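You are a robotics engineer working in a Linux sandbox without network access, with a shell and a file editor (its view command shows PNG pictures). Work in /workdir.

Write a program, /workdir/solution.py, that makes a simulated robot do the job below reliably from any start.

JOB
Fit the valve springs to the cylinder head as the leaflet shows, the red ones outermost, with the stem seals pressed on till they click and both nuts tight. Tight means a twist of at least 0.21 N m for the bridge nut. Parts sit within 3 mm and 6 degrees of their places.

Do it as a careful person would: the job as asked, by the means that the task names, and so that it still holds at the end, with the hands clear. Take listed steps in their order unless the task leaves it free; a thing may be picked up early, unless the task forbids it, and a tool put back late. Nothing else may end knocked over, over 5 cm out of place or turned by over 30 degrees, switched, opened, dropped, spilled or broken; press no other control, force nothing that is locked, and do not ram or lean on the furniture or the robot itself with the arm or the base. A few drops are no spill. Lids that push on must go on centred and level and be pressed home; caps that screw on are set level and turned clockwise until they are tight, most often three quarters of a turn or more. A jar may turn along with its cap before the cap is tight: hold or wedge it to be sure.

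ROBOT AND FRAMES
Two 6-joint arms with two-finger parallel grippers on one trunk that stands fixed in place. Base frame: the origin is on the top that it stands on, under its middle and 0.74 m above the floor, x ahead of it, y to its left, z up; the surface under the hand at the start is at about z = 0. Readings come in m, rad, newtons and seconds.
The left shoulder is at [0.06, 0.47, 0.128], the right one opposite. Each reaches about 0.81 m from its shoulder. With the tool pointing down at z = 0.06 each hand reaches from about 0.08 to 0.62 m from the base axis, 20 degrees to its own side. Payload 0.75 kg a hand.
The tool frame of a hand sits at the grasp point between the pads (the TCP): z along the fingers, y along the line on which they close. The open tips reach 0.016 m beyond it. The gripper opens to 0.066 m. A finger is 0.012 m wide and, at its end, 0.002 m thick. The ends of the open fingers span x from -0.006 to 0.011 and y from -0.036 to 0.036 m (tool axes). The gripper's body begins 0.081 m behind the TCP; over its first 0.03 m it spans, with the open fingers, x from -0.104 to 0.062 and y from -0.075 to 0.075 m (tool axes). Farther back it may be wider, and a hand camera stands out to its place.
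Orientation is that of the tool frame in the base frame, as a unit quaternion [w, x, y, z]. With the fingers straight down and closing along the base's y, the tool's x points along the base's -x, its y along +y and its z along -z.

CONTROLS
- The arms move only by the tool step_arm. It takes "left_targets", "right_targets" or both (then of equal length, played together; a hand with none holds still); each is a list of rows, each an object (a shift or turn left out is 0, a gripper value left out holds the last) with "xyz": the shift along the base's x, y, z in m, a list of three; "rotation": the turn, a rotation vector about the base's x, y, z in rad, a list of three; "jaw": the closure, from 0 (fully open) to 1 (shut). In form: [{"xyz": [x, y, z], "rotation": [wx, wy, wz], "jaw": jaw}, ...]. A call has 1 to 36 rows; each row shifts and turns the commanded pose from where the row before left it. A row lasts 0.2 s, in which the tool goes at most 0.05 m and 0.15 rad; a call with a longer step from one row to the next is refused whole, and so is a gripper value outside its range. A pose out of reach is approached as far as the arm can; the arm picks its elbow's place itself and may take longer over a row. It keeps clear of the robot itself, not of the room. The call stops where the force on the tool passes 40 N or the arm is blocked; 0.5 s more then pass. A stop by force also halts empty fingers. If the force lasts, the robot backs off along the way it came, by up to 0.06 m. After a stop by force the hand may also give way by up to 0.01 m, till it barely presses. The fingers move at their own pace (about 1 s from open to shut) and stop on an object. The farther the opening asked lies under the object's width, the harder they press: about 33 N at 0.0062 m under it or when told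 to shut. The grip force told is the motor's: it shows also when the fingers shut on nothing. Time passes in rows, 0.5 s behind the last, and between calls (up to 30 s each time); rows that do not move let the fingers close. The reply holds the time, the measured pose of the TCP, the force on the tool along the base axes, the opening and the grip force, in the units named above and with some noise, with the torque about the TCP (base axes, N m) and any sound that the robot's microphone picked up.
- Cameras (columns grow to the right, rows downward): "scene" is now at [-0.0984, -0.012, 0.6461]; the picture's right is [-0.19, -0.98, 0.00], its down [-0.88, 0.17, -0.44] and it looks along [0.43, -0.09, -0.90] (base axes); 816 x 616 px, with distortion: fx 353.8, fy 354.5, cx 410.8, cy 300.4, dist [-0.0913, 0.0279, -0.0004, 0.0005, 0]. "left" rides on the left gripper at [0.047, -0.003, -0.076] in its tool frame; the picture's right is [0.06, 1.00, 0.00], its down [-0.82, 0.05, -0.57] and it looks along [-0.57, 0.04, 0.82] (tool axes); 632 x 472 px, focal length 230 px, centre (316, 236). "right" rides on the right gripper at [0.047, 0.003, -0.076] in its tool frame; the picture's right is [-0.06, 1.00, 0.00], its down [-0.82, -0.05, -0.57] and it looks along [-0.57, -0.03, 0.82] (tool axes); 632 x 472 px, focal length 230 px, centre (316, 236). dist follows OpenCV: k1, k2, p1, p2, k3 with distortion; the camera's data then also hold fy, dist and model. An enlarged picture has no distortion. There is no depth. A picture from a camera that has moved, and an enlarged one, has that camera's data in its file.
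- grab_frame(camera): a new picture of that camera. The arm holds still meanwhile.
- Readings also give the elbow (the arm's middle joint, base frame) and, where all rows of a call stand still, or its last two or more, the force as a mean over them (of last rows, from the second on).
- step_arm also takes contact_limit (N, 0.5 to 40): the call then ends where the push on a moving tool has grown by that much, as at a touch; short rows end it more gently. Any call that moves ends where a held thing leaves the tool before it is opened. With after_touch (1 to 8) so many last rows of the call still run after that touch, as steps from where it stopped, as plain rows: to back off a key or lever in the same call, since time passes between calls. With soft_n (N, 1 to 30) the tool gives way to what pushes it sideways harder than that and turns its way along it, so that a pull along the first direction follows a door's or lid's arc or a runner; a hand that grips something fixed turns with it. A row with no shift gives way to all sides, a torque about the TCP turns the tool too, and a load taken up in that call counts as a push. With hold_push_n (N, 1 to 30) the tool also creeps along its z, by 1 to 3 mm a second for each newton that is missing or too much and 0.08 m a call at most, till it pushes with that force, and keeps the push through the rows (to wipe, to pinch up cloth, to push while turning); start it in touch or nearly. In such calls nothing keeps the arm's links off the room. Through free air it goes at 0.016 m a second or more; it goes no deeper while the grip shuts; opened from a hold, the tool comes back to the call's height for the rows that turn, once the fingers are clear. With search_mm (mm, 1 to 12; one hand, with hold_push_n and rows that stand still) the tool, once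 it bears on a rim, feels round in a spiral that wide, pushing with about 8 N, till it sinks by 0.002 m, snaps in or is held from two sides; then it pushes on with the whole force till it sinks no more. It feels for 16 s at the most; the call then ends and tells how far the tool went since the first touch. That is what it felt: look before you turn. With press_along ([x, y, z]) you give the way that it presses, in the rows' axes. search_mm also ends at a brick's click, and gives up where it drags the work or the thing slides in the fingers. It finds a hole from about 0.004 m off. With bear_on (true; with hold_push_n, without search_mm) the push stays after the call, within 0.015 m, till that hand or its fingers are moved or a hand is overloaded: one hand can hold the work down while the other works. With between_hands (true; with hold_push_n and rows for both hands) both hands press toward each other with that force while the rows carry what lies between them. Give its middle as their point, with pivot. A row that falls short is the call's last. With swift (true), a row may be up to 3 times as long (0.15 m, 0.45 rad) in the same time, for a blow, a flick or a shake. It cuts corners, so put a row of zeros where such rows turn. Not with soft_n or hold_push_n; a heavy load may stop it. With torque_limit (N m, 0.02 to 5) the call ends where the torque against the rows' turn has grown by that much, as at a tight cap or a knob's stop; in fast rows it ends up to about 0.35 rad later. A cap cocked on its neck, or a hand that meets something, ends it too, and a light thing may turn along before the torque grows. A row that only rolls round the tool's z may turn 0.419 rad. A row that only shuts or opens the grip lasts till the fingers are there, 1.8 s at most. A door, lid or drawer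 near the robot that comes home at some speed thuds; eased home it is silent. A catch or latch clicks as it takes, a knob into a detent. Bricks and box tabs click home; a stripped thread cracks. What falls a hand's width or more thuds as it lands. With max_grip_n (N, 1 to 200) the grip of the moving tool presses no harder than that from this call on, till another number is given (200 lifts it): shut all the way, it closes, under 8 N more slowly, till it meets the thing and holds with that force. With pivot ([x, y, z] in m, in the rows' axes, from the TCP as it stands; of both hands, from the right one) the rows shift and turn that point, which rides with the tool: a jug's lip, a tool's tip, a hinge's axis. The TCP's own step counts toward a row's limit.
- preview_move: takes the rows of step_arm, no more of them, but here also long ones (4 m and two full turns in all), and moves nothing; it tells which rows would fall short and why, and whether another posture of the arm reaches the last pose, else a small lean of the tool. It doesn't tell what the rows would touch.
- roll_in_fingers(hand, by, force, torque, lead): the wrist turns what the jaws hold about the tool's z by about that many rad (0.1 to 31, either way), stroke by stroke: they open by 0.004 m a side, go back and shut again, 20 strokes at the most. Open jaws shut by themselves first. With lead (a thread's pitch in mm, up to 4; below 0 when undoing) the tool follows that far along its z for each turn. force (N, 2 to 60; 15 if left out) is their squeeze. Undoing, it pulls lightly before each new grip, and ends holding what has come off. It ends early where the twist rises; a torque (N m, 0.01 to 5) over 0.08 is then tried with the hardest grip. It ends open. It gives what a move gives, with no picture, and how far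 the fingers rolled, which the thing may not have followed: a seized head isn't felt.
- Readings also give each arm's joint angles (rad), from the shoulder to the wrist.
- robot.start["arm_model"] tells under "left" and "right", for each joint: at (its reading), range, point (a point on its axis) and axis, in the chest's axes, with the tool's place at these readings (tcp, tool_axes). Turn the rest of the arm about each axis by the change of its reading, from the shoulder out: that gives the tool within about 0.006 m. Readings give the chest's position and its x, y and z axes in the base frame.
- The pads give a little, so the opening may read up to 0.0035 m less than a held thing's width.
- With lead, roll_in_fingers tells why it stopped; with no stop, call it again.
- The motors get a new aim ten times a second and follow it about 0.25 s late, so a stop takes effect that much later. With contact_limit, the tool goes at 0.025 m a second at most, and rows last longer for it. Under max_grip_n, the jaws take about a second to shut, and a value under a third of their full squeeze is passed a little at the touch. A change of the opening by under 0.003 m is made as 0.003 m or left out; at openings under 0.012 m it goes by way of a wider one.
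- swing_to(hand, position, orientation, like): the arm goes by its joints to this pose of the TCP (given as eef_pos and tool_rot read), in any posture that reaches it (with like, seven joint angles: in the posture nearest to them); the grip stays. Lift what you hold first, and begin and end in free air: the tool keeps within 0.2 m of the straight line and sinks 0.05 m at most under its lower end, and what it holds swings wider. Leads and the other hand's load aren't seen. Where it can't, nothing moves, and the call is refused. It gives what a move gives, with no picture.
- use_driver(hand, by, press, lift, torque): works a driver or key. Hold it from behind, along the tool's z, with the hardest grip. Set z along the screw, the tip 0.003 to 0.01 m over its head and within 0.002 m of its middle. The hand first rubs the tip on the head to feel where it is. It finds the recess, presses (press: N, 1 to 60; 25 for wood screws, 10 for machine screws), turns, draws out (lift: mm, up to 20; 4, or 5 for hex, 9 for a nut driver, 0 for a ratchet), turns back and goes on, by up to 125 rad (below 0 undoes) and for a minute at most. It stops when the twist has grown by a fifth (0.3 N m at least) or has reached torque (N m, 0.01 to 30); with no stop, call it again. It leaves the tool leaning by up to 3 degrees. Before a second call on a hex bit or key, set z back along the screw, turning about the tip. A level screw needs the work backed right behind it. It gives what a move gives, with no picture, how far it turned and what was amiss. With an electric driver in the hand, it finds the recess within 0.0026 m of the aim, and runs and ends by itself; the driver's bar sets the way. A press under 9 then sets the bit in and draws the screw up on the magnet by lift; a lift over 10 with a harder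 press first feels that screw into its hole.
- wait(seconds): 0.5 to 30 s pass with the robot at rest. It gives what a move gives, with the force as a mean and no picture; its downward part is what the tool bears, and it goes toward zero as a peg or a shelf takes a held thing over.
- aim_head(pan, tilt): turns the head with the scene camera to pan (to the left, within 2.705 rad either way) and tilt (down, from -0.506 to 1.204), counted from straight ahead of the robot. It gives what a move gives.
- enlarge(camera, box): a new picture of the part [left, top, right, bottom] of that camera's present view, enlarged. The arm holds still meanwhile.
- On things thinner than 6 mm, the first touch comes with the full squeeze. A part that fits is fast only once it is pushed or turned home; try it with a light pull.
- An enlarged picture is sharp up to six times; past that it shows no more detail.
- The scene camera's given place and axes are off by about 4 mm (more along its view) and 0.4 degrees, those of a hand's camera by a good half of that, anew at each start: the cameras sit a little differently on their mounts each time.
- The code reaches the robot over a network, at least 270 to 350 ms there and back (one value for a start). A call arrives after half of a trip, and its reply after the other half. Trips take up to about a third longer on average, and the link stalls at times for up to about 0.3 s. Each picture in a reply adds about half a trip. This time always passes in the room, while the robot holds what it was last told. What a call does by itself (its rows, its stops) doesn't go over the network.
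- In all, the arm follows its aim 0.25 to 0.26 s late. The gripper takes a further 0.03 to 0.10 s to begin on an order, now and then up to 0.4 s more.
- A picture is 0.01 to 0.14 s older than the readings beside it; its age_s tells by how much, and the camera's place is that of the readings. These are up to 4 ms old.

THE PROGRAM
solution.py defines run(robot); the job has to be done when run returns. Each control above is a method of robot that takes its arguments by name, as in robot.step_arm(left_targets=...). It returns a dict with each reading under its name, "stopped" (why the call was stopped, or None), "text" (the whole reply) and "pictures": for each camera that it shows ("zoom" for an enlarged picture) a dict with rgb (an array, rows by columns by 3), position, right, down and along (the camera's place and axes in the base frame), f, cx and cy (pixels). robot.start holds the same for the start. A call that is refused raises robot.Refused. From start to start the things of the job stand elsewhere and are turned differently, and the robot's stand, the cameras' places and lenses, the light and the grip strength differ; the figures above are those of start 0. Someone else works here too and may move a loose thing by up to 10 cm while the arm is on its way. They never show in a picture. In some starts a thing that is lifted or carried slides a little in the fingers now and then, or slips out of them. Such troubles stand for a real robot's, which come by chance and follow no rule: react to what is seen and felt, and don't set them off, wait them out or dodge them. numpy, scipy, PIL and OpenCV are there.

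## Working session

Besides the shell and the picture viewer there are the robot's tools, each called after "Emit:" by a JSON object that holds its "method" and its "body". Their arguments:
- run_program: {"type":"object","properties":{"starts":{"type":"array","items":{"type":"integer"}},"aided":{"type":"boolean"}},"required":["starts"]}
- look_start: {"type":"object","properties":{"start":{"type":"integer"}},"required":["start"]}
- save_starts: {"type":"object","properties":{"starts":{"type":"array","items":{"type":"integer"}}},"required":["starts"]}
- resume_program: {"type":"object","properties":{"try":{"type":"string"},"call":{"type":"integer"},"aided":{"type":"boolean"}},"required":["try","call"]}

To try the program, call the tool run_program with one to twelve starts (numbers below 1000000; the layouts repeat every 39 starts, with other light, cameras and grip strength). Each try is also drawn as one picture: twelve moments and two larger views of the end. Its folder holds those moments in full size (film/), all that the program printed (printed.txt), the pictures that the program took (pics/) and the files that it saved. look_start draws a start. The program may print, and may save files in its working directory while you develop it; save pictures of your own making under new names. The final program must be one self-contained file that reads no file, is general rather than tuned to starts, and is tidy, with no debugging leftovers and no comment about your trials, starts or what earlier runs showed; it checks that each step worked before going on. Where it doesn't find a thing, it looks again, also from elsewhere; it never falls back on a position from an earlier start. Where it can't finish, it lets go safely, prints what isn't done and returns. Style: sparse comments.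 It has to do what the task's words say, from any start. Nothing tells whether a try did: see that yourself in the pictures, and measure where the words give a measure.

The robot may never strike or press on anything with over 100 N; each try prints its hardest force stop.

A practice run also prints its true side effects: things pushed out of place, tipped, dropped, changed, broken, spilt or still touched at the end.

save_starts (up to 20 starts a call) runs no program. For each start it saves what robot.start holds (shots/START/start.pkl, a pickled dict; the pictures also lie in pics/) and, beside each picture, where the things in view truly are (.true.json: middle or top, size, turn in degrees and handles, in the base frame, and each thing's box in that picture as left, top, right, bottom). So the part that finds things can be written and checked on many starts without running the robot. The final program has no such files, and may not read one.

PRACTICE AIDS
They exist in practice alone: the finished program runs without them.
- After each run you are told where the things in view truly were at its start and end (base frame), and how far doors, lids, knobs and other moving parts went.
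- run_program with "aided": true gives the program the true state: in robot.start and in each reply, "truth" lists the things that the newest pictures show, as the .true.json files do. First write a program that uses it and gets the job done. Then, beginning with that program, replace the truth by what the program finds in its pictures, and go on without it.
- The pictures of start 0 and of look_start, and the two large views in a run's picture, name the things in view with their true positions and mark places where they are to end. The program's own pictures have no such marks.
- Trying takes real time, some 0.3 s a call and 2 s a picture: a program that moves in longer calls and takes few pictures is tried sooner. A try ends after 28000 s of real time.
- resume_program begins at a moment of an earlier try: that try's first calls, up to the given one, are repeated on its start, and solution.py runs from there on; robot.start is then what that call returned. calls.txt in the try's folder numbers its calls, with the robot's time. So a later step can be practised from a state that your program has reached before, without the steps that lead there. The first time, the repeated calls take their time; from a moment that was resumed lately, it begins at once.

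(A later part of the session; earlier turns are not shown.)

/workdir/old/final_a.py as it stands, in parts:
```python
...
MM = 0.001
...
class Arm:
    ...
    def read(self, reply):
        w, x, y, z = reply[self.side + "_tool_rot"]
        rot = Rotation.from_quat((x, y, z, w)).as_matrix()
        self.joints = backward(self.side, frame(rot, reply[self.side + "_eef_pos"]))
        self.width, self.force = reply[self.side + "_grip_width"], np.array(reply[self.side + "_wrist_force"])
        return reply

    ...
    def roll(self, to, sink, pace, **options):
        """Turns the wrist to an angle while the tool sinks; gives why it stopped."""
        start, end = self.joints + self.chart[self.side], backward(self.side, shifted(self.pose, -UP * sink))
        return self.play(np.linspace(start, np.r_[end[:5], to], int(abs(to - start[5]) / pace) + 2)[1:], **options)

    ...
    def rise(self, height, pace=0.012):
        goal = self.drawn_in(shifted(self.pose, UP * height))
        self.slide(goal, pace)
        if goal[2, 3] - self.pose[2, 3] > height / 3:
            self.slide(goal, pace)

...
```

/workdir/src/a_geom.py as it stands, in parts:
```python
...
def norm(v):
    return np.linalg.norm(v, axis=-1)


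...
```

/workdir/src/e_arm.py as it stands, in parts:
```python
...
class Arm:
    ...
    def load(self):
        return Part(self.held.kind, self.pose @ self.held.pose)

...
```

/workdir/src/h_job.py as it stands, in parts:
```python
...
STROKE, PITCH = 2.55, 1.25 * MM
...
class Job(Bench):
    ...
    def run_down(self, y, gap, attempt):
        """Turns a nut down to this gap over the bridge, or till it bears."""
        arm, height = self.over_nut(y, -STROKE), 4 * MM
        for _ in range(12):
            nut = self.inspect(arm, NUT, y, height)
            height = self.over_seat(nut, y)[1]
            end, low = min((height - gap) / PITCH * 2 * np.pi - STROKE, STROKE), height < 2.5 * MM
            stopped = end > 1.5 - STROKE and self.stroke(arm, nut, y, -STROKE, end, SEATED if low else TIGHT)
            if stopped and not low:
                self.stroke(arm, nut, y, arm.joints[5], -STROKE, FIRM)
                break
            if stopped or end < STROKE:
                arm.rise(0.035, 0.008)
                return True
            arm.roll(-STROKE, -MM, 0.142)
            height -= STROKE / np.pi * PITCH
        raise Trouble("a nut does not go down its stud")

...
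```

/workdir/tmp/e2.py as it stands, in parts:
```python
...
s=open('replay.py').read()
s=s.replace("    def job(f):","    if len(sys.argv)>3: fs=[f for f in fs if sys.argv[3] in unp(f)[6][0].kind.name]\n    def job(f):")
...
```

View /workdir/tmp/m.png

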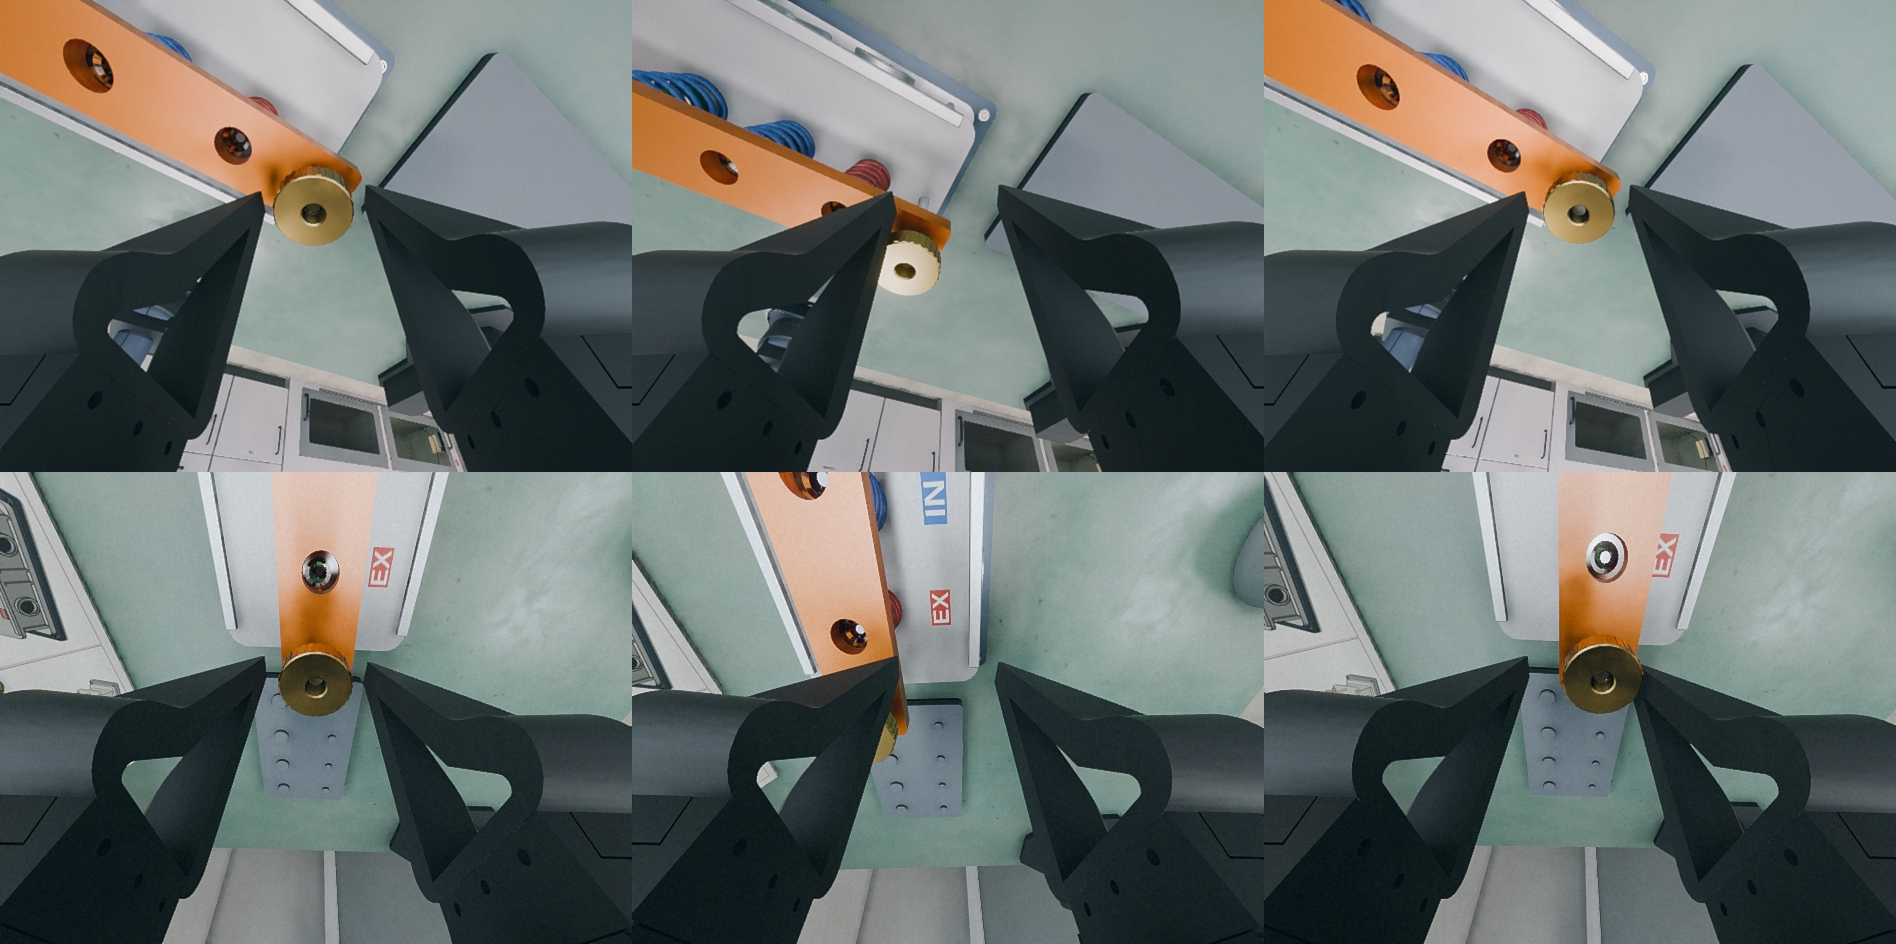

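```bash
cd /workdir && cat lv.sh; ls runs | cut -d_ -f1 | uniq | tr '\n' ' '; cat > tmp/jumps.py <<'E'
import sys,os,json,glob,numpy as np
for d in sorted(glob.glob('runs/0[23]*')):
    if not os.path.isdir(d+'/pics'): continue
    fs=[f for f in sorted(os.listdir(d+'/pics'),key=lambda s:int(s.split('_')[0])) if f.endswith(('left.json','right.json'))]
    js=[json.load(open(f'{d}/pics/{f}')) for f in fs]
    out=[];n=0
    for k in range(max(1,len(fs)-32),len(fs)-1):
        a,b,c=js[k-1],js[k],js[k+1]
        same=fs[k-1].split('_')[1]==fs[k].split('_')[1]==fs[k+1].split('_')[1]
        gap=int(fs[k].split('_')[0])-int(fs[k-1].split('_')[0])
        if same and np.dot(a['right'],b['right'])>0.97 and b['along'][2]<-0.78 and 0.2<b['position'][2]<0.245 and gap>=6:
            n+=1
            j=np.linalg.norm((np.array(b['position'])-a['position'])[:2])
            if j>0.012: out.append(f'{fs[k][:-5]}:{j*1000:.0f}')
    print(d[5:],n,'log' if os.path.exists(d+'/log.txt') else '',out)
E
./py tmp/jumps.py
```

```text
#!/bin/bash
# lv.sh RUN_startK lo hi [width]
awk -v a=$2 -v b=$3 '$1>=a && $1<=b' runs/$1/log.txt | grep -v checkpoint | sed -E "s/\(\{'stops so far.*//; s/'press_along': \[0, 0, -1\]//; s/ +/ /g; s/\[ /[/g" | cut -c1-${4:-170}
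003 004 005 006 007 008 009 010 011 012 013 014 015 016 017 018 019 020 021 022 023 024 025 026 027 028 029 030 031 032 033 034 035 036 037 038 020_start5 15 log []
021_start5 1 log []
022_start1 3 log []
022_start10 2 log []
022_start13 0 log []
022_start2 3 log ['588_right:224']
022_start31 0 log []
022_start4 1 log []
022_start6 2 log []
022_start8 1 log []
023_start13 2 log []
023_start16 2 log []
023_start17 4 log ['442_right:329']
023_start21 4 log []
023_start29 0 log []
023_start3 3 log ['513_right:240']
023_start30 2 log []
023_start31 1 log []
024_start12 19 log []
024_start17 15 log []
024_start18 2 log []
024_start20 0 log []
024_start25 16 log []
024_start29 12 log []
024_start35 15 log []
024_start36 15 log []
025_start12 0 log []
026_start14 12 log []
026_start18 17 log []
026_start19 14 log []
026_start20 13 log []
026_start23 14 log ['728_right:12']
026_start27 12 log []
026_start28 13 log []
026_start32 18 log []
027_start14 0 log []
028_start19 0 log []
029_start15 12 log []
029_start22 10 log []
029_start24 13 log []
029_start26 16 log []
029_start34 13 log []
029_start37 14 log []
029_start38 14 log []
029_start49 15 log []
030_start117 16  []
030_start118 0  []
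030_start119 13  []
030_start120 16  []
030_start121 15  []
030_start122 14  []
030_start123 15  []
030_start124 12  []
031_start118 0 log []
032_start1 0 log []
032_start118 0 log []
032_start157 0 log []
032_start196 0 log []
032_start40 0 log []
032_start79 0 log []
033_start118 0 log []
033_start79 0 log []
034_start118 0 log []
034_start79 0 log []
035_start86 18 log []
035_start87 15 log []
035_start89 11 log []
035_start90 14 log []
035_start91 14 log []
035_start94 3 log []
035_start95 16 log []
035_start99 14 log []
036_start103 16 log []
036_start107 16 log []
036_start108 10 log []
036_start109 14 log []
036_start111 15 log []
036_start113 13 log []
036_start114 17 log []
036_start94 16 log []
037_start205 13  ['784_right:32', '796_right:29']
037_start206 11  []
037_start209 18  []
037_start211 14  []
037_start213 13  []
037_start214 13  []
037_start230 16  []
037_start235 16  ['631_left:44', '644_left:56', '655_left:14']
038_start215 21  []
038_start217 19  []
038_start218 13  []
038_start219 14  []
038_start221 15  []
038_start222 12  []
038_start223 13  []
038_start227 19  []
```

```bash
cd /workdir && cat build.py; ls src exp | tr '\n' ' '; ./py build.py dev && wc -l solution.py
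```

```text
# build.py final | dev [exp.py] [NAME=value ...]
import sys,glob
src=''.join(open(f).read() for f in sorted(glob.glob('/workdir/src/[a-y]_*.py')))
if sys.argv[1]=='final':
    out=''.join(l for l in src.splitlines(True) if not l.rstrip().endswith('#dev'))
else:
    out=src+open('/workdir/src/z_dev.py').read()
    for a in sys.argv[2:]:
        out+='\n'+(open(a).read() if a.endswith('.py') else a+'\n')
compile(out,'solution.py','exec'); open('/workdir/solution.py','w').write(out); print(len(out.splitlines()),'lines')
exp: common.py e1.py e2.py e3.py e4.py e40.py e41.py e42.py e5.py e50.py e51.py e6.py e7.py  src: a_geom.py b_vision.py c_things.py d_chart.py e_arm.py f_plan.py g_bench.py h_job.py z_dev.py 2169 lines
2169 solution.py
```

Emit:
{"method": "run_program", "body": {"starts": [235,205]}}

```text
start 235: the program ran to its end; ended at 1414 s after 729 calls; force stops 0; side effects: none; picture: runs/039_start235/film.png
truly, at the start (base frame, m): red valve spring middle [0.426, 0.19, 0.013], turned -90.0 degrees; spring retainer middle [0.478, -0.315, 0.005], turned 137.0 degrees; blue valve spring middle [0.356, 0.182, 0.034], turned -107.0 degrees; spring retainer middle [0.367, -0.219, 0.008], turned -65.0 degrees; blue valve spring middle [0.289, 0.195, 0.034], turned 176.0 degrees; spring retainer middle [0.29, -0.316, 0.019], turned 171.0 degrees; red valve spring middle [0.344, 0.134, 0.034], turned 1.0 degrees; spring retainer middle [0.302, -0.472, 0.019], turned -23.0 degrees; spring bridge middle [0.424, -0.335, 0.019], turned -90.0 degrees; stem seal middle [0.405, 0.145, 0.007], turned -50.0 degrees; stem seal middle [0.33, 0.268, 0.021], turned 100.0 degrees; stem seal middle [0.269, 0.311, 0.007], turned 12.0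 degrees; stem seal middle [0.307, 0.101, 0.007], turned -104.0 degrees; bridge nut middle [0.253, -0.504, 0.008], turned -18.0 degrees; bridge nut middle [0.363, -0.441, 0.022], turned 130.0 degrees; twin head middle [0.325, -0.05, 0.071], turned -90.0 degrees
truly, at the end (base frame, m): red valve spring middle [0.326, 0.025, 0.092], turned 100.0 degrees; spring retainer middle [0.324, -0.076, 0.112], turned -179.0 degrees; blue valve spring middle [0.325, -0.025, 0.092], turned -123.0 degrees; spring retainer middle [0.326, 0.025, 0.112], turned -92.0 degrees; blue valve spring middle [0.325, -0.075, 0.092], turned -167.0 degrees; spring retainer middle [0.325, -0.125, 0.112], turned -159.0 degrees; red valve spring middle [0.325, -0.125, 0.092], turned -48.0 degrees; spring bridge middle [0.326, -0.05, 0.122], turned -90.0 degrees; stem seal middle [0.325, -0.125, 0.085], turned 121.0 degrees; stem seal middle [0.325, -0.075, 0.085], turned -51.0 degrees; bridge nut middle [0.325, 0.063, 0.134], turned -79.0 degrees; bridge nut middle [0.325, -0.163, 0.134], turned 142.0 degrees; retainer board middle [0.365, -0.365, 0.011], turned -90.0 degrees; spring board middle [0.335, 0.236, 0.01], turned -91.0 degrees
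All parts are fitted and both nuts are tight.

start 205: the program ran to its end; ended at 1635 s after 846 calls; force stops 0; side effects: none; picture: runs/039_start205/film.png
truly, at the start (base frame, m): red valve spring middle [0.315, 0.456, 0.02], turned 50.0 degrees; spring retainer middle [0.26, -0.267, 0.019], turned -35.0 degrees; blue valve spring middle [0.314, 0.241, 0.02], turned 169.0 degrees; spring retainer middle [0.371, -0.159, 0.005], turned 73.0 degrees; blue valve spring middle [0.336, 0.351, 0.013], turned -90.0 degrees; spring retainer middle [0.376, -0.312, 0.005], turned 142.0 degrees; red valve spring middle [0.234, 0.204, 0.019], turned -159.0 degrees; spring retainer middle [0.374, -0.362, 0.005], turned -164.0 degrees; spring bridge middle [0.315, -0.281, 0.019], turned -90.0 degrees; stem seal middle [0.224, 0.467, 0.007], turned 35.0 degrees; stem seal middle [0.265, 0.287, 0.021], turned 57.0 degrees; stem seal middle [0.262, 0.403, 0.021], turned 36.0 degrees; stem seal middle [0.171, 0.24, 0.007], turned 4.0 degrees; bridge nut middle [0.166, -0.361, 0.015], turned 87.0 degrees; bridge nut middle [0.142, -0.264, 0.008], turned -117.0 degrees; retainer board middle [0.26, -0.281, 0.011], turned -90.0 degrees
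truly, at the end (base frame, m): red valve spring middle [0.225, -0.025, 0.092], turned -20.0 degrees; spring retainer middle [0.225, 0.125, 0.112], turned -50.0 degrees; blue valve spring middle [0.225, 0.025, 0.092], turned 142.0 degrees; spring retainer middle [0.224, 0.076, 0.112], turned 106.0 degrees; blue valve spring middle [0.224, 0.075, 0.092], turned -68.0 degrees; spring retainer middle [0.224, 0.025, 0.112], turned -167.0 degrees; red valve spring middle [0.225, 0.125, 0.092], turned -75.0 degrees; spring retainer middle [0.226, -0.024, 0.112], turned -103.0 degrees; spring bridge middle [0.225, 0.049, 0.122], turned -90.0 degrees; bridge nut middle [0.225, -0.063, 0.134], turned -82.0 degrees; bridge nut middle [0.225, 0.163, 0.134], turned 116.0 degrees; spring board middle [0.24, 0.34, 0.01], turned -90.0 degrees; retainer board middle [0.26, -0.281, 0.011], turned -90.0 degrees
All parts are fitted and both nuts are tight.
```

```bash
cd /workdir && ./py tmp/jumps.py | tail -2; cat > solution.py <<'E'
def run(robot):
    print(robot.start["text"])
    print(robot.wait(seconds=0.5)["text"])
E
```

```text
039_start205 13 log []
039_start235 13 log []
```

Emit:
{"method": "resume_program", "body": {"try": "037_start235", "call": 573}}

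```text
start 235: the program ran to its end; ended at 1015 s after 1 calls; force stops 0; side effects: vs nut1 is still touched; picture: runs/040_start235/film.png
truly, at the start (base frame, m): red valve spring middle [0.426, 0.19, 0.013], turned -90.0 degrees; spring retainer middle [0.478, -0.315, 0.005], turned 137.0 degrees; blue valve spring middle [0.356, 0.182, 0.034], turned -107.0 degrees; spring retainer middle [0.367, -0.219, 0.008], turned -65.0 degrees; blue valve spring middle [0.289, 0.195, 0.034], turned 176.0 degrees; spring retainer middle [0.29, -0.316, 0.019], turned 171.0 degrees; red valve spring middle [0.344, 0.134, 0.034], turned 1.0 degrees; spring retainer middle [0.302, -0.472, 0.019], turned -23.0 degrees; spring bridge middle [0.424, -0.335, 0.019], turned -90.0 degrees; stem seal middle [0.405, 0.145, 0.007], turned -50.0 degrees; stem seal middle [0.33, 0.268, 0.021], turned 100.0 degrees; stem seal middle [0.269, 0.311, 0.007], turned 12.0 degrees; stem seal middle [0.307, 0.101, 0.007], turned -104.0 degrees; bridge nut middle [0.253, -0.504, 0.008], turned -18.0 degrees; bridge nut middle [0.363, -0.441, 0.022], turned 130.0 degrees; twin head middle [0.325, -0.05, 0.071], turned -90.0 degrees
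truly, at the end (base frame, m): red valve spring middle [0.325, 0.024, 0.092], turned 102.0 degrees; blue valve spring middle [0.325, -0.025, 0.092], turned -127.0 degrees; blue valve spring middle [0.325, -0.075, 0.092], turned -166.0 degrees; red valve spring middle [0.325, -0.125, 0.092], turned 1.0 degrees; spring bridge middle [0.325, -0.051, 0.122], turned -90.0 degrees; stem seal middle [0.325, 0.025, 0.085], turned -111.0 degrees; stem seal middle [0.325, -0.125, 0.085], turned 112.0 degrees; stem seal middle [0.325, -0.075, 0.085], turned -51.0 degrees; stem seal middle [0.325, -0.025, 0.085], turned 11.0 degrees; bridge nut middle [0.325, -0.163, 0.142], turned 116.0 degrees; bridge nut middle [0.325, 0.063, 0.14], turned -6.0 degrees; twin head middle [0.325, -0.05, 0.071], turned -90.0 degrees; spring board middle [0.335, 0.236, 0.01], turned -91.0 degrees; valve spring leaflet middle [0.628, 0.034, 0.133], turned -90.0 degrees; retainer board middle [0.365, -0.365, 0.011], turned -90.0 degrees
clock: 1013.6
left_eef_pos: [0.3218, 0.0648, 0.1577]
left_tool_rot: [0.028, 0.978, -0.205, -0.006]
left_wrist_force: [2.0, -2.8, 8.2]
left_torque: [-0.01, 0.07, 0.06]
left_grip_width: 0.0283
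left_grip_force: 29.1
left_joint angles: [0.977, 0.421, 0.0, 1.216, 0.049, 1.473, -2.583]
left_elbow: [0.1591, 0.3229, 0.3769]
right_eef_pos: [0.2491, -0.4674, 0.2974]
right_tool_rot: [-0.002, 0.011, 1.0, 0.01]
right_wrist_force: [1.2, -0.2, 0.1]
right_torque: [0.0, -0.01, 0.0]
right_grip_width: 0.0408
right_grip_force: 0.1
right_joint angles: [-0.005, -0.527, 0.0, 1.829, 0.019, 1.843, 0.023]
right_elbow: [-0.0391, -0.4692, 0.417]
left joints allow a turn about the tool's z of: [0.349, -5.585]
chest position: [0.0002, 0.0001, 0.128]
chest axes: [[1.0, 0.0, 0.0001], [0.0, 1.0, 0.0], [-0.0001, 0.0, 1.0]]
head pan, tilt: [-0.002, 0.949]
clock: 1015.0
left_eef_pos: [0.3218, 0.0648, 0.1577]
left_tool_rot: [0.028, 0.978, -0.208, -0.006]
left_wrist_force: [2.2, -2.1, 8.9]
left_mean force: [1.66, -2.57, 8.97]
left_torque: [0.01, 0.09, 0.09]
left_grip_width: 0.0283
left_grip_force: 28.3
left_joint angles: [0.977, 0.421, 0.0, 1.218, 0.049, 1.471, -2.588]
left_elbow: [0.1591, 0.323, 0.3781]
right_eef_pos: [0.2491, -0.4674, 0.2974]
right_tool_rot: [-0.002, 0.012, 1.0, 0.01]
right_wrist_force: [0.7, 0.0, 1.2]
right_mean force: [0.1, 0.05, 0.11]
right_torque: [0.02, 0.0, 0.05]
right_grip_width: 0.0408
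right_grip_force: 0.1
right_joint angles: [-0.005, -0.527, 0.0, 1.829, 0.019, 1.843, 0.023]
right_elbow: [-0.0391, -0.4692, 0.417]
chest position: [0.0002, 0.0001, 0.128]
chest axes: [[1.0, 0.0, 0.0001], [0.0, 1.0, 0.0], [-0.0001, 0.0, 1.0]]
head pan, tilt: [-0.002, 0.949]
```

Emit:
{"method": "resume_program", "body": {"try": "037_start235", "call": 574}}

```text
start 235: the program ran to its end; ended at 1016 s after 1 calls; force stops 0; side effects: none; picture: runs/041_start235/film.png
truly, at the start (base frame, m): red valve spring middle [0.426, 0.19, 0.013], turned -90.0 degrees; spring retainer middle [0.478, -0.315, 0.005], turned 137.0 degrees; blue valve spring middle [0.356, 0.182, 0.034], turned -107.0 degrees; spring retainer middle [0.367, -0.219, 0.008], turned -65.0 degrees; blue valve spring middle [0.289, 0.195, 0.034], turned 176.0 degrees; spring retainer middle [0.29, -0.316, 0.019], turned 171.0 degrees; red valve spring middle [0.344, 0.134, 0.034], turned 1.0 degrees; spring retainer middle [0.302, -0.472, 0.019], turned -23.0 degrees; spring bridge middle [0.424, -0.335, 0.019], turned -90.0 degrees; stem seal middle [0.405, 0.145, 0.007], turned -50.0 degrees; stem seal middle [0.33, 0.268, 0.021], turned 100.0 degrees; stem seal middle [0.269, 0.311, 0.007], turned 12.0 degrees; stem seal middle [0.307, 0.101, 0.007], turned -104.0 degrees; bridge nut middle [0.253, -0.504, 0.008], turned -18.0 degrees; bridge nut middle [0.363, -0.441, 0.022], turned 130.0 degrees; twin head middle [0.325, -0.05, 0.071], turned -90.0 degrees
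truly, at the end (base frame, m): red valve spring middle [0.325, 0.024, 0.092], turned 102.0 degrees; blue valve spring middle [0.325, -0.025, 0.092], turned -127.0 degrees; blue valve spring middle [0.325, -0.075, 0.092], turned -166.0 degrees; red valve spring middle [0.325, -0.125, 0.092], turned 1.0 degrees; spring retainer middle [0.326, 0.025, 0.112], turned 24.0 degrees; spring bridge middle [0.325, -0.051, 0.122], turned -90.0 degrees; stem seal middle [0.325, 0.025, 0.085], turned -111.0 degrees; bridge nut middle [0.325, -0.163, 0.142], turned 116.0 degrees; bridge nut middle [0.325, 0.063, 0.14], turned -6.0 degrees; twin head middle [0.325, -0.05, 0.071], turned -90.0 degrees; spring board middle [0.335, 0.236, 0.01], turned -91.0 degrees; valve spring leaflet middle [0.628, 0.034, 0.133], turned -90.0 degrees; retainer board middle [0.365, -0.365, 0.011], turned -90.0 degrees
clock: 1014.9
left_eef_pos: [0.3213, 0.0659, 0.154]
left_tool_rot: [0.025, 0.978, -0.207, -0.008]
left_wrist_force: [1.0, -1.5, 1.4]
left_mean force: [0.83, -1.38, 3.2]
left_torque: [0.02, 0.07, -0.02]
left_grip_width: 0.0442
left_grip_force: 0.1
left_joint angles: [0.977, 0.422, 0.0, 1.227, 0.047, 1.468, -2.587]
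left_elbow: [0.1589, 0.3229, 0.3772]
right_eef_pos: [0.2493, -0.4671, 0.2971]
right_tool_rot: [-0.002, 0.012, 1.0, 0.01]
right_wrist_force: [0.0, 0.0, -0.7]
right_mean force: [0.21, -0.11, -0.16]
right_torque: [0.02, -0.03, 0.03]
right_grip_width: 0.0408
right_grip_force: 0.1
right_joint angles: [-0.005, -0.527, 0.0, 1.829, 0.019, 1.843, 0.023]
right_elbow: [-0.0389, -0.4689, 0.417]
left joints allow a turn about the tool's z of: [0.349, -5.585]
chest position: [0.0002, 0.0001, 0.128]
chest axes: [[1.0, 0.0, 0.0], [0.0, 1.0, 0.0], [0.0, 0.0, 1.0]]
head pan, tilt: [-0.002, 0.949]
clock: 1016.2
left_eef_pos: [0.3212, 0.066, 0.1537]
left_tool_rot: [0.025, 0.978, -0.208, -0.009]
left_wrist_force: [0.5, -0.1, 2.0]
left_mean force: [0.52, -0.98, 1.64]
left_torque: [0.04, 0.07, -0.01]
left_grip_width: 0.0442
left_grip_force: 0.2
left_joint angles: [0.977, 0.422, 0.0, 1.227, 0.047, 1.468, -2.587]
left_elbow: [0.1589, 0.3229, 0.3772]
right_eef_pos: [0.2493, -0.4671, 0.2971]
right_tool_rot: [-0.002, 0.012, 1.0, 0.01]
right_wrist_force: [-0.5, 0.1, 0.1]
right_mean force: [0.4, 0.05, 0.26]
right_torque: [0.03, -0.01, 0.02]
right_grip_width: 0.0408
right_grip_force: 0.1
right_joint angles: [-0.005, -0.527, 0.0, 1.829, 0.019, 1.843, 0.023]
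right_elbow: [-0.0389, -0.4689, 0.417]
chest position: [0.0002, 0.0001, 0.128]
chest axes: [[1.0, 0.0, 0.0], [0.0, 1.0, 0.0], [0.0, 0.0, 1.0]]
head pan, tilt: [-0.002, 0.949]
```

Emit:
{"method": "resume_program", "body": {"try": "037_start235", "call": 575}}

```text
start 235: the program ran to its end; ended at 1024 s after 1 calls; force stops 0; side effects: vs nut1 is still touched; picture: runs/042_start235/film.png
truly, at the start (base frame, m): red valve spring middle [0.426, 0.19, 0.013], turned -90.0 degrees; spring retainer middle [0.478, -0.315, 0.005], turned 137.0 degrees; blue valve spring middle [0.356, 0.182, 0.034], turned -107.0 degrees; spring retainer middle [0.367, -0.219, 0.008], turned -65.0 degrees; blue valve spring middle [0.289, 0.195, 0.034], turned 176.0 degrees; spring retainer middle [0.29, -0.316, 0.019], turned 171.0 degrees; red valve spring middle [0.344, 0.134, 0.034], turned 1.0 degrees; spring retainer middle [0.302, -0.472, 0.019], turned -23.0 degrees; spring bridge middle [0.424, -0.335, 0.019], turned -90.0 degrees; stem seal middle [0.405, 0.145, 0.007], turned -50.0 degrees; stem seal middle [0.33, 0.268, 0.021], turned 100.0 degrees; stem seal middle [0.269, 0.311, 0.007], turned 12.0 degrees; stem seal middle [0.307, 0.101, 0.007], turned -104.0 degrees; bridge nut middle [0.253, -0.504, 0.008], turned -18.0 degrees; bridge nut middle [0.363, -0.441, 0.022], turned 130.0 degrees; twin head middle [0.325, -0.05, 0.071], turned -90.0 degrees
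truly, at the end (base frame, m): red valve spring middle [0.325, 0.024, 0.092], turned 102.0 degrees; blue valve spring middle [0.325, -0.025, 0.092], turned -127.0 degrees; blue valve spring middle [0.325, -0.075, 0.092], turned -166.0 degrees; red valve spring middle [0.325, -0.125, 0.092], turned 1.0 degrees; spring retainer middle [0.326, 0.025, 0.112], turned 24.0 degrees; spring bridge middle [0.326, -0.05, 0.122], turned -90.0 degrees; stem seal middle [0.325, 0.025, 0.085], turned -111.0 degrees; stem seal middle [0.325, -0.125, 0.085], turned 112.0 degrees; bridge nut middle [0.325, -0.163, 0.142], turned 116.0 degrees; bridge nut middle [0.325, 0.063, 0.14], turned -7.0 degrees; twin head middle [0.325, -0.05, 0.071], turned -90.0 degrees; spring board middle [0.335, 0.236, 0.01], turned -91.0 degrees; retainer board middle [0.365, -0.365, 0.011], turned -90.0 degrees; valve spring leaflet middle [0.628, 0.034, 0.133], turned -90.0 degrees
clock: 1023.0
left_eef_pos: [0.2833, 0.0464, 0.1469]
left_tool_rot: [-0.04, -0.667, 0.744, -0.005]
left_wrist_force: [-8.7, -9.6, -4.8]
left_torque: [0.1, 0.06, -0.49]
left_grip_width: 0.0432
left_grip_force: 0.0
left_joint angles: [1.054, 0.414, 0.0, 1.267, 0.079, 1.435, 2.505]
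left_elbow: [0.1471, 0.3179, 0.3789]
right_eef_pos: [0.249, -0.4675, 0.2975]
right_tool_rot: [-0.002, 0.012, 1.0, 0.01]
right_wrist_force: [1.0, -0.2, 0.1]
right_torque: [-0.01, -0.01, -0.01]
right_grip_width: 0.0408
right_grip_force: 0.1
right_joint angles: [-0.007, -0.527, 0.0, 1.829, 0.019, 1.845, 0.023]
right_elbow: [-0.0391, -0.4692, 0.417]
left joints allow a turn about the tool's z of: [5.585, -0.524]
chest position: [0.0002, 0.0001, 0.128]
chest axes: [[1.0, 0.0, 0.0], [0.0, 1.0, 0.0], [0.0, 0.0, 1.0]]
head pan, tilt: [-0.002, 0.949]
clock: 1024.3
left_eef_pos: [0.2833, 0.0462, 0.147]
left_tool_rot: [-0.041, -0.669, 0.743, -0.005]
left_wrist_force: [-7.1, -8.4, -4.1]
left_mean force: [-7.69, -9.18, -4.26]
left_torque: [-0.07, 0.15, -0.34]
left_grip_width: 0.0434
left_grip_force: 0.2
left_joint angles: [1.054, 0.414, 0.0, 1.267, 0.079, 1.433, 2.51]
left_elbow: [0.1471, 0.3179, 0.3789]
right_eef_pos: [0.249, -0.4675, 0.2975]
right_tool_rot: [-0.002, 0.012, 1.0, 0.01]
right_wrist_force: [0.8, 0.1, 0.6]
right_mean force: [0.37, -0.01, 0.39]
right_torque: [-0.03, -0.01, 0.02]
right_grip_width: 0.0408
right_grip_force: 0.0
right_joint angles: [-0.007, -0.527, 0.0, 1.829, 0.019, 1.845, 0.023]
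right_elbow: [-0.0391, -0.4692, 0.417]
chest position: [0.0002, 0.0001, 0.128]
chest axes: [[1.0, 0.0, 0.0], [0.0, 1.0, 0.0], [0.0, 0.0, 1.0]]
head pan, tilt: [-0.002, 0.949]
```

```bash
cd /workdir && cat ed.py && ./py - <<'E'
import re
p='src/h_job.py'; s=open(p).read()
old="""            arm.roll(-STROKE, -MM, 0.142)
            height -= STROKE / np.pi * PITCH
"""
new="""            arm.rise(0.012, 0.008)
            arm.roll(-STROKE, 0, 0.142)
            height -= STROKE / np.pi * PITCH
"""
assert s.count(old)==1
open(p,'w').write(s.replace(old,new))
E
./py build.py final && diff old/final_a.py solution.py; grep -n "^NUT\|^TIP\|^LEAD\|TIP *=" -A2 solution.py | head -20
```

```text
def sub(p,*pairs):
    p='/workdir/src/'+p; s=open(p).read()
    for a,b in pairs:
        if isinstance(a,tuple): i=s.index(a[0]); a=s[i:s.index(a[1],i)] if a[1] else s[i:]
        assert s.count(a)==1,(p,a,s.count(a))
        s=s.replace(a,b)
    open(p,'w').write(s)
2049 lines
1965c1965,1966
<             arm.roll(-STROKE, -MM, 0.142)
---
>             arm.rise(0.012, 0.008)
>             arm.roll(-STROKE, 0, 0.142)
735:NUT = Round("nut", 2, [(4.95, 0), (8.45, 0), (9, 0.55), (9, 5), (14.45, 5), (15, 5.55), (15, 14.45), (14.45, 15),
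736-                       (4.95, 15), (4.35, 14.25), (4.35, 0.75)],
737-            "brass", band=(5, 15), entry=68.7, seat=55, slack=10.5, rests={0: 1, 90: 2.2, 180: 4})
--
975:OPEN, TIP = 66 * MM, 15.8 * MM
976-LOWEST = np.array([-2.6, -1.5, 0.5, -2.4, 0.3, -2.85])
977-HIGHEST = np.array([2.6, 1.15, 2.8, 2.4, 2.1, 2.85])
```

Emit:
{"method": "run_program", "body": {"starts": [312,313,314,315,316,317,318,319]}}

```text
start 312: the program ran to its end; ended at 1805 s after 963 calls; force stops 0; side effects: none; picture: runs/043_start312/film.png
truly, at the start (base frame, m): red valve spring middle [0.353, 0.301, 0.034], turned 160.0 degrees; spring retainer middle [0.306, -0.347, 0.019], turned -149.0 degrees; blue valve spring middle [0.293, 0.257, 0.034], turned 153.0 degrees; spring retainer middle [0.225, -0.33, 0.008], turned 178.0 degrees; blue valve spring middle [0.394, 0.26, 0.013], turned 91.0 degrees; spring retainer middle [0.221, -0.436, 0.005], turned -91.0 degrees; red valve spring middle [0.308, 0.2, 0.034], turned -101.0 degrees; spring retainer middle [0.434, -0.358, 0.005], turned -41.0 degrees; spring bridge middle [0.37, -0.315, 0.019], turned -90.0 degrees; stem seal middle [0.227, 0.151, 0.007], turned 96.0 degrees; stem seal middle [0.28, 0.343, 0.021], turned 0.0 degrees; stem seal middle [0.312, 0.411, 0.007], turned -84.0 degrees; stem seal middle [0.196, 0.216, 0.007], turned 39.0 degrees; bridge nut middle [0.24, -0.189, 0.022], turned -25.0 degrees; bridge nut middle [0.197, -0.387, 0.008], turned 21.0 degrees; twin head middle [0.275, 0.0, 0.071], turned -90.0 degrees
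truly, at the end (base frame, m): red valve spring middle [0.275, 0.075, 0.092], turned 134.0 degrees; spring retainer middle [0.275, 0.075, 0.112], turned -119.0 degrees; blue valve spring middle [0.275, -0.026, 0.092], turned 132.0 degrees; spring retainer middle [0.276, -0.076, 0.112], turned -169.0 degrees; blue valve spring middle [0.275, 0.025, 0.092], turned -14.0 degrees; spring retainer middle [0.275, -0.026, 0.112], turned 12.0 degrees; red valve spring middle [0.275, -0.076, 0.092], turned -123.0 degrees; spring retainer middle [0.275, 0.024, 0.112], turned 3.0 degrees; spring bridge middle [0.275, -0.001, 0.122], turned -90.0 degrees; bridge nut middle [0.275, 0.113, 0.135], turned 63.0 degrees; bridge nut middle [0.275, -0.113, 0.134], turned -55.0 degrees; retainer board middle [0.315, -0.315, 0.011], turned -90.0 degrees; spring board middle [0.293, 0.282, 0.01], turned -101.0 degrees
All parts are fitted and both nuts are tight.

start 313: the program ran to its end; ended at 1609 s after 875 calls; force stops 0; side effects: none; picture: runs/043_start313/film.png
truly, at the start (base frame, m): red valve spring middle [0.426, 0.19, 0.013], turned -90.0 degrees; spring retainer middle [0.478, -0.315, 0.005], turned 137.0 degrees; blue valve spring middle [0.356, 0.182, 0.034], turned -107.0 degrees; spring retainer middle [0.367, -0.219, 0.008], turned -65.0 degrees; blue valve spring middle [0.289, 0.195, 0.034], turned 176.0 degrees; spring retainer middle [0.29, -0.316, 0.019], turned 171.0 degrees; red valve spring middle [0.344, 0.134, 0.034], turned 1.0 degrees; spring retainer middle [0.302, -0.472, 0.019], turned -23.0 degrees; spring bridge middle [0.424, -0.335, 0.019], turned -90.0 degrees; stem seal middle [0.405, 0.145, 0.007], turned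 -50.0 degrees; stem seal middle [0.33, 0.268, 0.021], turned 100.0 degrees; stem seal middle [0.269, 0.311, 0.007], turned 12.0 degrees; stem seal middle [0.307, 0.101, 0.007], turned -104.0 degrees; bridge nut middle [0.253, -0.504, 0.008], turned -18.0 degrees; bridge nut middle [0.363, -0.441, 0.022], turned 130.0 degrees; twin head middle [0.325, -0.05, 0.071], turned -90.0 degrees
truly, at the end (base frame, m): red valve spring middle [0.325, 0.026, 0.092], turned 58.0 degrees; blue valve spring middle [0.326, -0.025, 0.092], turned -125.0 degrees; spring retainer middle [0.325, 0.025, 0.112], turned -96.0 degrees; blue valve spring middle [0.325, -0.075, 0.092], turned -170.0 degrees; red valve spring middle [0.325, -0.126, 0.092], turned -49.0 degrees; spring retainer middle [0.325, -0.125, 0.112], turned 20.0 degrees; spring bridge middle [0.325, -0.051, 0.122], turned -90.0 degrees; bridge nut middle [0.325, -0.163, 0.134], turned -30.0 degrees; bridge nut middle [0.325, 0.063, 0.134], turned -162.0 degrees; retainer board middle [0.365, -0.365, 0.011], turned -90.0 degrees; spring board middle [0.335, 0.236, 0.01], turned -91.0 degrees
All parts are fitted and both nuts are tight.

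start 314: the program ran to its end; ended at 1563 s after 800 calls; force stops 0; side effects: none; picture: runs/043_start314/film.png
truly, at the start (base frame, m): red valve spring middle [0.427, 0.182, 0.013], turned -97.0 degrees; spring retainer middle [0.357, -0.329, 0.019], turned -130.0 degrees; blue valve spring middle [0.265, 0.2, 0.02], turned -66.0 degrees; spring retainer middle [0.273, -0.29, 0.008], turned 62.0 degrees; blue valve spring middle [0.287, 0.372, 0.013], turned 174.0 degrees; spring retainer middle [0.372, -0.391, 0.019], turned -163.0 degrees; red valve spring middle [0.296, 0.107, 0.019], turned -126.0 degrees; spring retainer middle [0.301, -0.36, 0.019], turned -159.0 degrees; spring bridge middle [0.451, -0.493, 0.015], turned -98.0 degrees; stem seal middle [0.337, 0.275, 0.021], turned 45.0 degrees; stem seal middle [0.335, 0.179, 0.021], turned -153.0 degrees; stem seal middle [0.348, 0.312, 0.021], turned 147.0 degrees; stem seal middle [0.376, 0.126, 0.007], turned 9.0 degrees; bridge nut middle [0.483, -0.296, 0.008], turned -83.0 degrees; bridge nut middle [0.274, -0.46, 0.014], turned -116.0 degrees; twin head middle [0.325, -0.05, 0.071], turned -90.0 degrees
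truly, at the end (base frame, m): red valve spring middle [0.325, 0.025, 0.092], turned 157.0 degrees; spring retainer middle [0.324, 0.024, 0.112], turned -99.0 degrees; blue valve spring middle [0.325, -0.075, 0.092], turned -34.0 degrees; spring retainer middle [0.325, -0.126, 0.112], turned 111.0 degrees; blue valve spring middle [0.326, -0.026, 0.092], turned -16.0 degrees; spring retainer middle [0.325, -0.025, 0.112], turned -117.0 degrees; red valve spring middle [0.325, -0.125, 0.092], turned -31.0 degrees; spring bridge middle [0.325, -0.051, 0.122], turned -90.0 degrees; bridge nut middle [0.325, -0.163, 0.134], turned -109.0 degrees; bridge nut middle [0.325, 0.063, 0.134], turned 57.0 degrees; retainer board middle [0.363, -0.365, 0.011], turned -90.0 degrees; spring board middle [0.34, 0.24, 0.01], turned -90.0 degrees
All parts are fitted and both nuts are tight.

start 315: the program ran to its end; ended at 1439 s after 771 calls; force stops 0; side effects: none; picture: runs/043_start315/film.png
truly, at the start (base frame, m): red valve spring middle [0.318, 0.171, 0.02], turned -116.0 degrees; spring retainer middle [0.226, -0.248, 0.008], turned 123.0 degrees; blue valve spring middle [0.397, 0.292, 0.013], turned 91.0 degrees; spring retainer middle [0.417, -0.17, 0.005], turned -18.0 degrees; blue valve spring middle [0.32, 0.264, 0.034], turned -90.0 degrees; spring retainer middle [0.316, -0.239, 0.019], turned 107.0 degrees; red valve spring middle [0.243, 0.155, 0.019], turned -9.0 degrees; spring retainer middle [0.258, -0.438, 0.019], turned 143.0 degrees; spring bridge middle [0.411, -0.369, 0.015], turned -78.0 degrees; stem seal middle [0.347, 0.374, 0.021], turned 14.0 degrees; stem seal middle [0.217, 0.41, 0.007], turned 112.0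 degrees; stem seal middle [0.223, 0.266, 0.007], turned 96.0 degrees; stem seal middle [0.267, 0.296, 0.021], turned 63.0 degrees; bridge nut middle [0.207, -0.456, 0.008], turned -95.0 degrees; bridge nut middle [0.326, -0.371, 0.022], turned 12.0 degrees; retainer board middle [0.315, -0.315, 0.011], turned -90.0 degrees
truly, at the end (base frame, m): red valve spring middle [0.274, -0.075, 0.092], turned -124.0 degrees; spring retainer middle [0.274, -0.075, 0.112], turned -174.0 degrees; blue valve spring middle [0.275, 0.025, 0.092], turned -17.0 degrees; spring retainer middle [0.275, 0.026, 0.112], turned -2.0 degrees; blue valve spring middle [0.275, -0.025, 0.092], turned -112.0 degrees; spring retainer middle [0.276, 0.076, 0.112], turned 125.0 degrees; red valve spring middle [0.276, 0.075, 0.092], turned 14.0 degrees; spring retainer middle [0.274, -0.025, 0.112], turned -168.0 degrees; spring bridge middle [0.275, 0.0, 0.122], turned -90.0 degrees; bridge nut middle [0.275, -0.113, 0.134], turned -106.0 degrees; bridge nut middle [0.275, 0.113, 0.135], turned 127.0 degrees; retainer board middle [0.315, -0.315, 0.011], turned -90.0 degrees; spring board middle [0.29, 0.29, 0.01], turned -90.0 degrees
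All parts are fitted and both nuts are tight.

start 316: the program ran to its end; ended at 1611 s after 818 calls; force stops 0; side effects: none; picture: runs/043_start316/film.png
truly, at the start (base frame, m): red valve spring middle [0.381, 0.367, 0.034], turned -87.0 degrees; spring retainer middle [0.469, -0.178, 0.005], turned -6.0 degrees; blue valve spring middle [0.357, 0.205, 0.019], turned 126.0 degrees; spring retainer middle [0.29, -0.364, 0.019], turned -91.0 degrees; blue valve spring middle [0.354, 0.294, 0.034], turned 27.0 degrees; spring retainer middle [0.328, -0.41, 0.008], turned 144.0 degrees; red valve spring middle [0.406, 0.215, 0.013], turned 173.0 degrees; spring retainer middle [0.453, -0.13, 0.011], turned -97.0 degrees; spring bridge middle [0.479, -0.354, 0.016], turned -4.0 degrees; stem seal middle [0.27, 0.342, 0.007], turned -13.0 degrees; stem seal middle [0.28, 0.452, 0.007], turned 42.0 degrees; stem seal middle [0.314, 0.271, 0.021], turned -56.0 degrees; stem seal middle [0.398, 0.412, 0.021], turned -155.0 degrees; bridge nut middle [0.249, -0.385, 0.008], turned 2.0 degrees; bridge nut middle [0.366, -0.274, 0.022], turned -109.0 degrees; retainer board middle [0.365, -0.265, 0.011], turned -90.0 degrees
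truly, at the end (base frame, m): red valve spring middle [0.325, -0.026, 0.092], turned -141.0 degrees; blue valve spring middle [0.325, 0.075, 0.092], turned 137.0 degrees; spring retainer middle [0.325, 0.126, 0.112], turned -121.0 degrees; blue valve spring middle [0.325, 0.025, 0.092], turned 0.0 degrees; red valve spring middle [0.325, 0.126, 0.092], turned 91.0 degrees; spring retainer middle [0.326, -0.026, 0.112], turned -135.0 degrees; spring bridge middle [0.325, 0.049, 0.122], turned 90.0 degrees; bridge nut middle [0.325, 0.163, 0.134], turned 113.0 degrees; bridge nut middle [0.325, -0.063, 0.134], turned -168.0 degrees; spring board middle [0.353, 0.339, 0.01], turned -87.0 degrees; retainer board middle [0.365, -0.265, 0.011], turned -90.0 degrees
All parts are fitted and both nuts are tight.

start 317: the program ran to its end; ended at 1576 s after 838 calls; force stops 0; side effects: none; picture: runs/043_start317/film.png
truly, at the start (base frame, m): red valve spring middle [0.342, 0.273, 0.034], turned 158.0 degrees; spring retainer middle [0.431, -0.261, 0.005], turned 152.0 degrees; blue valve spring middle [0.3, 0.34, 0.034], turned -73.0 degrees; spring retainer middle [0.38, -0.263, 0.019], turned -51.0 degrees; blue valve spring middle [0.191, 0.253, 0.013], turned -83.0 degrees; spring retainer middle [0.22, -0.341, 0.005], turned -10.0 degrees; red valve spring middle [0.332, 0.137, 0.034], turned -47.0 degrees; spring retainer middle [0.428, -0.334, 0.005], turned -154.0 degrees; spring bridge middle [0.425, -0.453, 0.016], turned -172.0 degrees; stem seal middle [0.264, 0.238, 0.021], turned 178.0 degrees; stem seal middle [0.36, 0.189, 0.007], turned -158.0 degrees; stem seal middle [0.354, 0.359, 0.007], turned -156.0 degrees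; stem seal middle [0.208, 0.334, 0.007], turned 165.0 degrees; bridge nut middle [0.331, -0.295, 0.022], turned -85.0 degrees; bridge nut middle [0.223, -0.402, 0.01], turned -108.0 degrees; retainer board middle [0.315, -0.365, 0.011], turned -90.0 degrees
truly, at the end (base frame, m): red valve spring middle [0.275, 0.026, 0.092], turned 119.0 degrees; spring retainer middle [0.276, -0.074, 0.112], turned 177.0 degrees; blue valve spring middle [0.275, -0.074, 0.092], turned -110.0 degrees; spring retainer middle [0.275, -0.024, 0.112], turned -22.0 degrees; blue valve spring middle [0.275, -0.024, 0.092], turned 105.0 degrees; spring retainer middle [0.275, 0.025, 0.112], turned 46.0 degrees; red valve spring middle [0.275, -0.125, 0.092], turned -45.0 degrees; spring retainer middle [0.275, -0.125, 0.112], turned -111.0 degrees; spring bridge middle [0.275, -0.05, 0.122], turned -90.0 degrees; bridge nut middle [0.275, -0.163, 0.134], turned -100.0 degrees; bridge nut middle [0.275, 0.063, 0.134], turned 177.0 degrees; retainer board middle [0.315, -0.365, 0.011], turned -90.0 degrees; spring board middle [0.29, 0.24, 0.01], turned -90.0 degrees
All parts are fitted and both nuts are tight.

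start 318: the program ran to its end; ended at 1564 s after 831 calls; force stops 0; side effects: none; picture: runs/043_start318/film.png
truly, at the start (base frame, m): red valve spring middle [0.346, 0.12, 0.02], turned 9.0 degrees; spring retainer middle [0.325, -0.34, 0.019], turned 176.0 degrees; blue valve spring middle [0.185, 0.142, 0.013], turned 104.0 degrees; spring retainer middle [0.278, -0.267, 0.019], turned 121.0 degrees; blue valve spring middle [0.313, 0.185, 0.034], turned -11.0 degrees; spring retainer middle [0.264, -0.508, 0.009], turned -134.0 degrees; red valve spring middle [0.192, 0.276, 0.013], turned 93.0 degrees; spring retainer middle [0.23, -0.362, 0.005], turned -47.0 degrees; spring bridge middle [0.415, -0.373, 0.017], turned 84.0 degrees; stem seal middle [0.354, 0.357, 0.007], turned 53.0 degrees; stem seal middle [0.257, 0.201, 0.021], turned 135.0 degrees; stem seal middle [0.359, 0.29, 0.007], turned 114.0 degrees; stem seal middle [0.34, 0.241, 0.021], turned 162.0 degrees; bridge nut middle [0.332, -0.288, 0.022], turned 153.0 degrees; bridge nut middle [0.203, -0.452, 0.008], turned -178.0 degrees; twin head middle [0.275, -0.05, 0.071], turned -90.0 degrees
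truly, at the end (base frame, m): red valve spring middle [0.275, -0.125, 0.092], turned 28.0 degrees; spring retainer middle [0.275, -0.076, 0.112], turned -165.0 degrees; blue valve spring middle [0.275, -0.025, 0.092], turned 73.0 degrees; spring retainer middle [0.274, 0.024, 0.112], turned 124.0 degrees; blue valve spring middle [0.275, -0.075, 0.092], turned -38.0 degrees; spring retainer middle [0.275, -0.124, 0.112], turned 20.0 degrees; red valve spring middle [0.275, 0.025, 0.092], turned 16.0 degrees; spring retainer middle [0.275, -0.024, 0.112], turned 12.0 degrees; spring bridge middle [0.275, -0.05, 0.122], turned 90.0 degrees; bridge nut middle [0.275, 0.063, 0.134], turned 169.0 degrees; bridge nut middle [0.275, -0.163, 0.134], turned 152.0 degrees; retainer board middle [0.326, -0.358, 0.011], turned -87.0 degrees; spring board middle [0.29, 0.24, 0.01], turned -90.0 degrees
All parts are fitted and both nuts are tight.

start 319: the program ran to its end; ended at 1418 s after 789 calls; force stops 0; side effects: none; picture: runs/043_start319/film.png
truly, at the start (base frame, m): red valve spring middle [0.427, 0.314, 0.013], turned 94.0 degrees; spring retainer middle [0.338, -0.351, 0.019], turned 78.0 degrees; blue valve spring middle [0.346, 0.377, 0.013], turned 5.0 degrees; spring retainer middle [0.359, -0.422, 0.019], turned -110.0 degrees; blue valve spring middle [0.406, 0.357, 0.02], turned 163.0 degrees; spring retainer middle [0.265, -0.308, 0.005], turned 20.0 degrees; red valve spring middle [0.386, 0.121, 0.02], turned -27.0 degrees; spring retainer middle [0.251, -0.504, 0.005], turned 120.0 degrees; spring bridge middle [0.416, -0.457, 0.019], turned -85.0 degrees; stem seal middle [0.353, 0.168, 0.021], turned 163.0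 degrees; stem seal middle [0.3, 0.191, 0.021], turned -10.0 degrees; stem seal middle [0.413, 0.163, 0.007], turned -152.0 degrees; stem seal middle [0.408, 0.188, 0.007], turned -86.0 degrees; bridge nut middle [0.481, -0.261, 0.008], turned -18.0 degrees; bridge nut middle [0.287, -0.38, 0.022], turned -112.0 degrees; twin head middle [0.325, -0.05, 0.071], turned -90.0 degrees
truly, at the end (base frame, m): red valve spring middle [0.325, 0.026, 0.092], turned -156.0 degrees; spring retainer middle [0.325, -0.026, 0.112], turned 108.0 degrees; blue valve spring middle [0.325, -0.025, 0.092], turned 164.0 degrees; spring retainer middle [0.326, -0.124, 0.112], turned -67.0 degrees; blue valve spring middle [0.325, -0.074, 0.092], turned 149.0 degrees; spring retainer middle [0.325, 0.026, 0.112], turned 47.0 degrees; red valve spring middle [0.325, -0.124, 0.092], turned -16.0 degrees; spring retainer middle [0.326, -0.075, 0.112], turned -166.0 degrees; spring bridge middle [0.325, -0.05, 0.122], turned 90.0 degrees; bridge nut middle [0.325, 0.063, 0.134], turned -58.0 degrees; bridge nut middle [0.325, -0.163, 0.134], turned -137.0 degrees; retainer board middle [0.365, -0.365, 0.011], turned -90.0 degrees; spring board middle [0.34, 0.24, 0.01], turned -90.0 degrees
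All parts are fitted and both nuts are tight.
```

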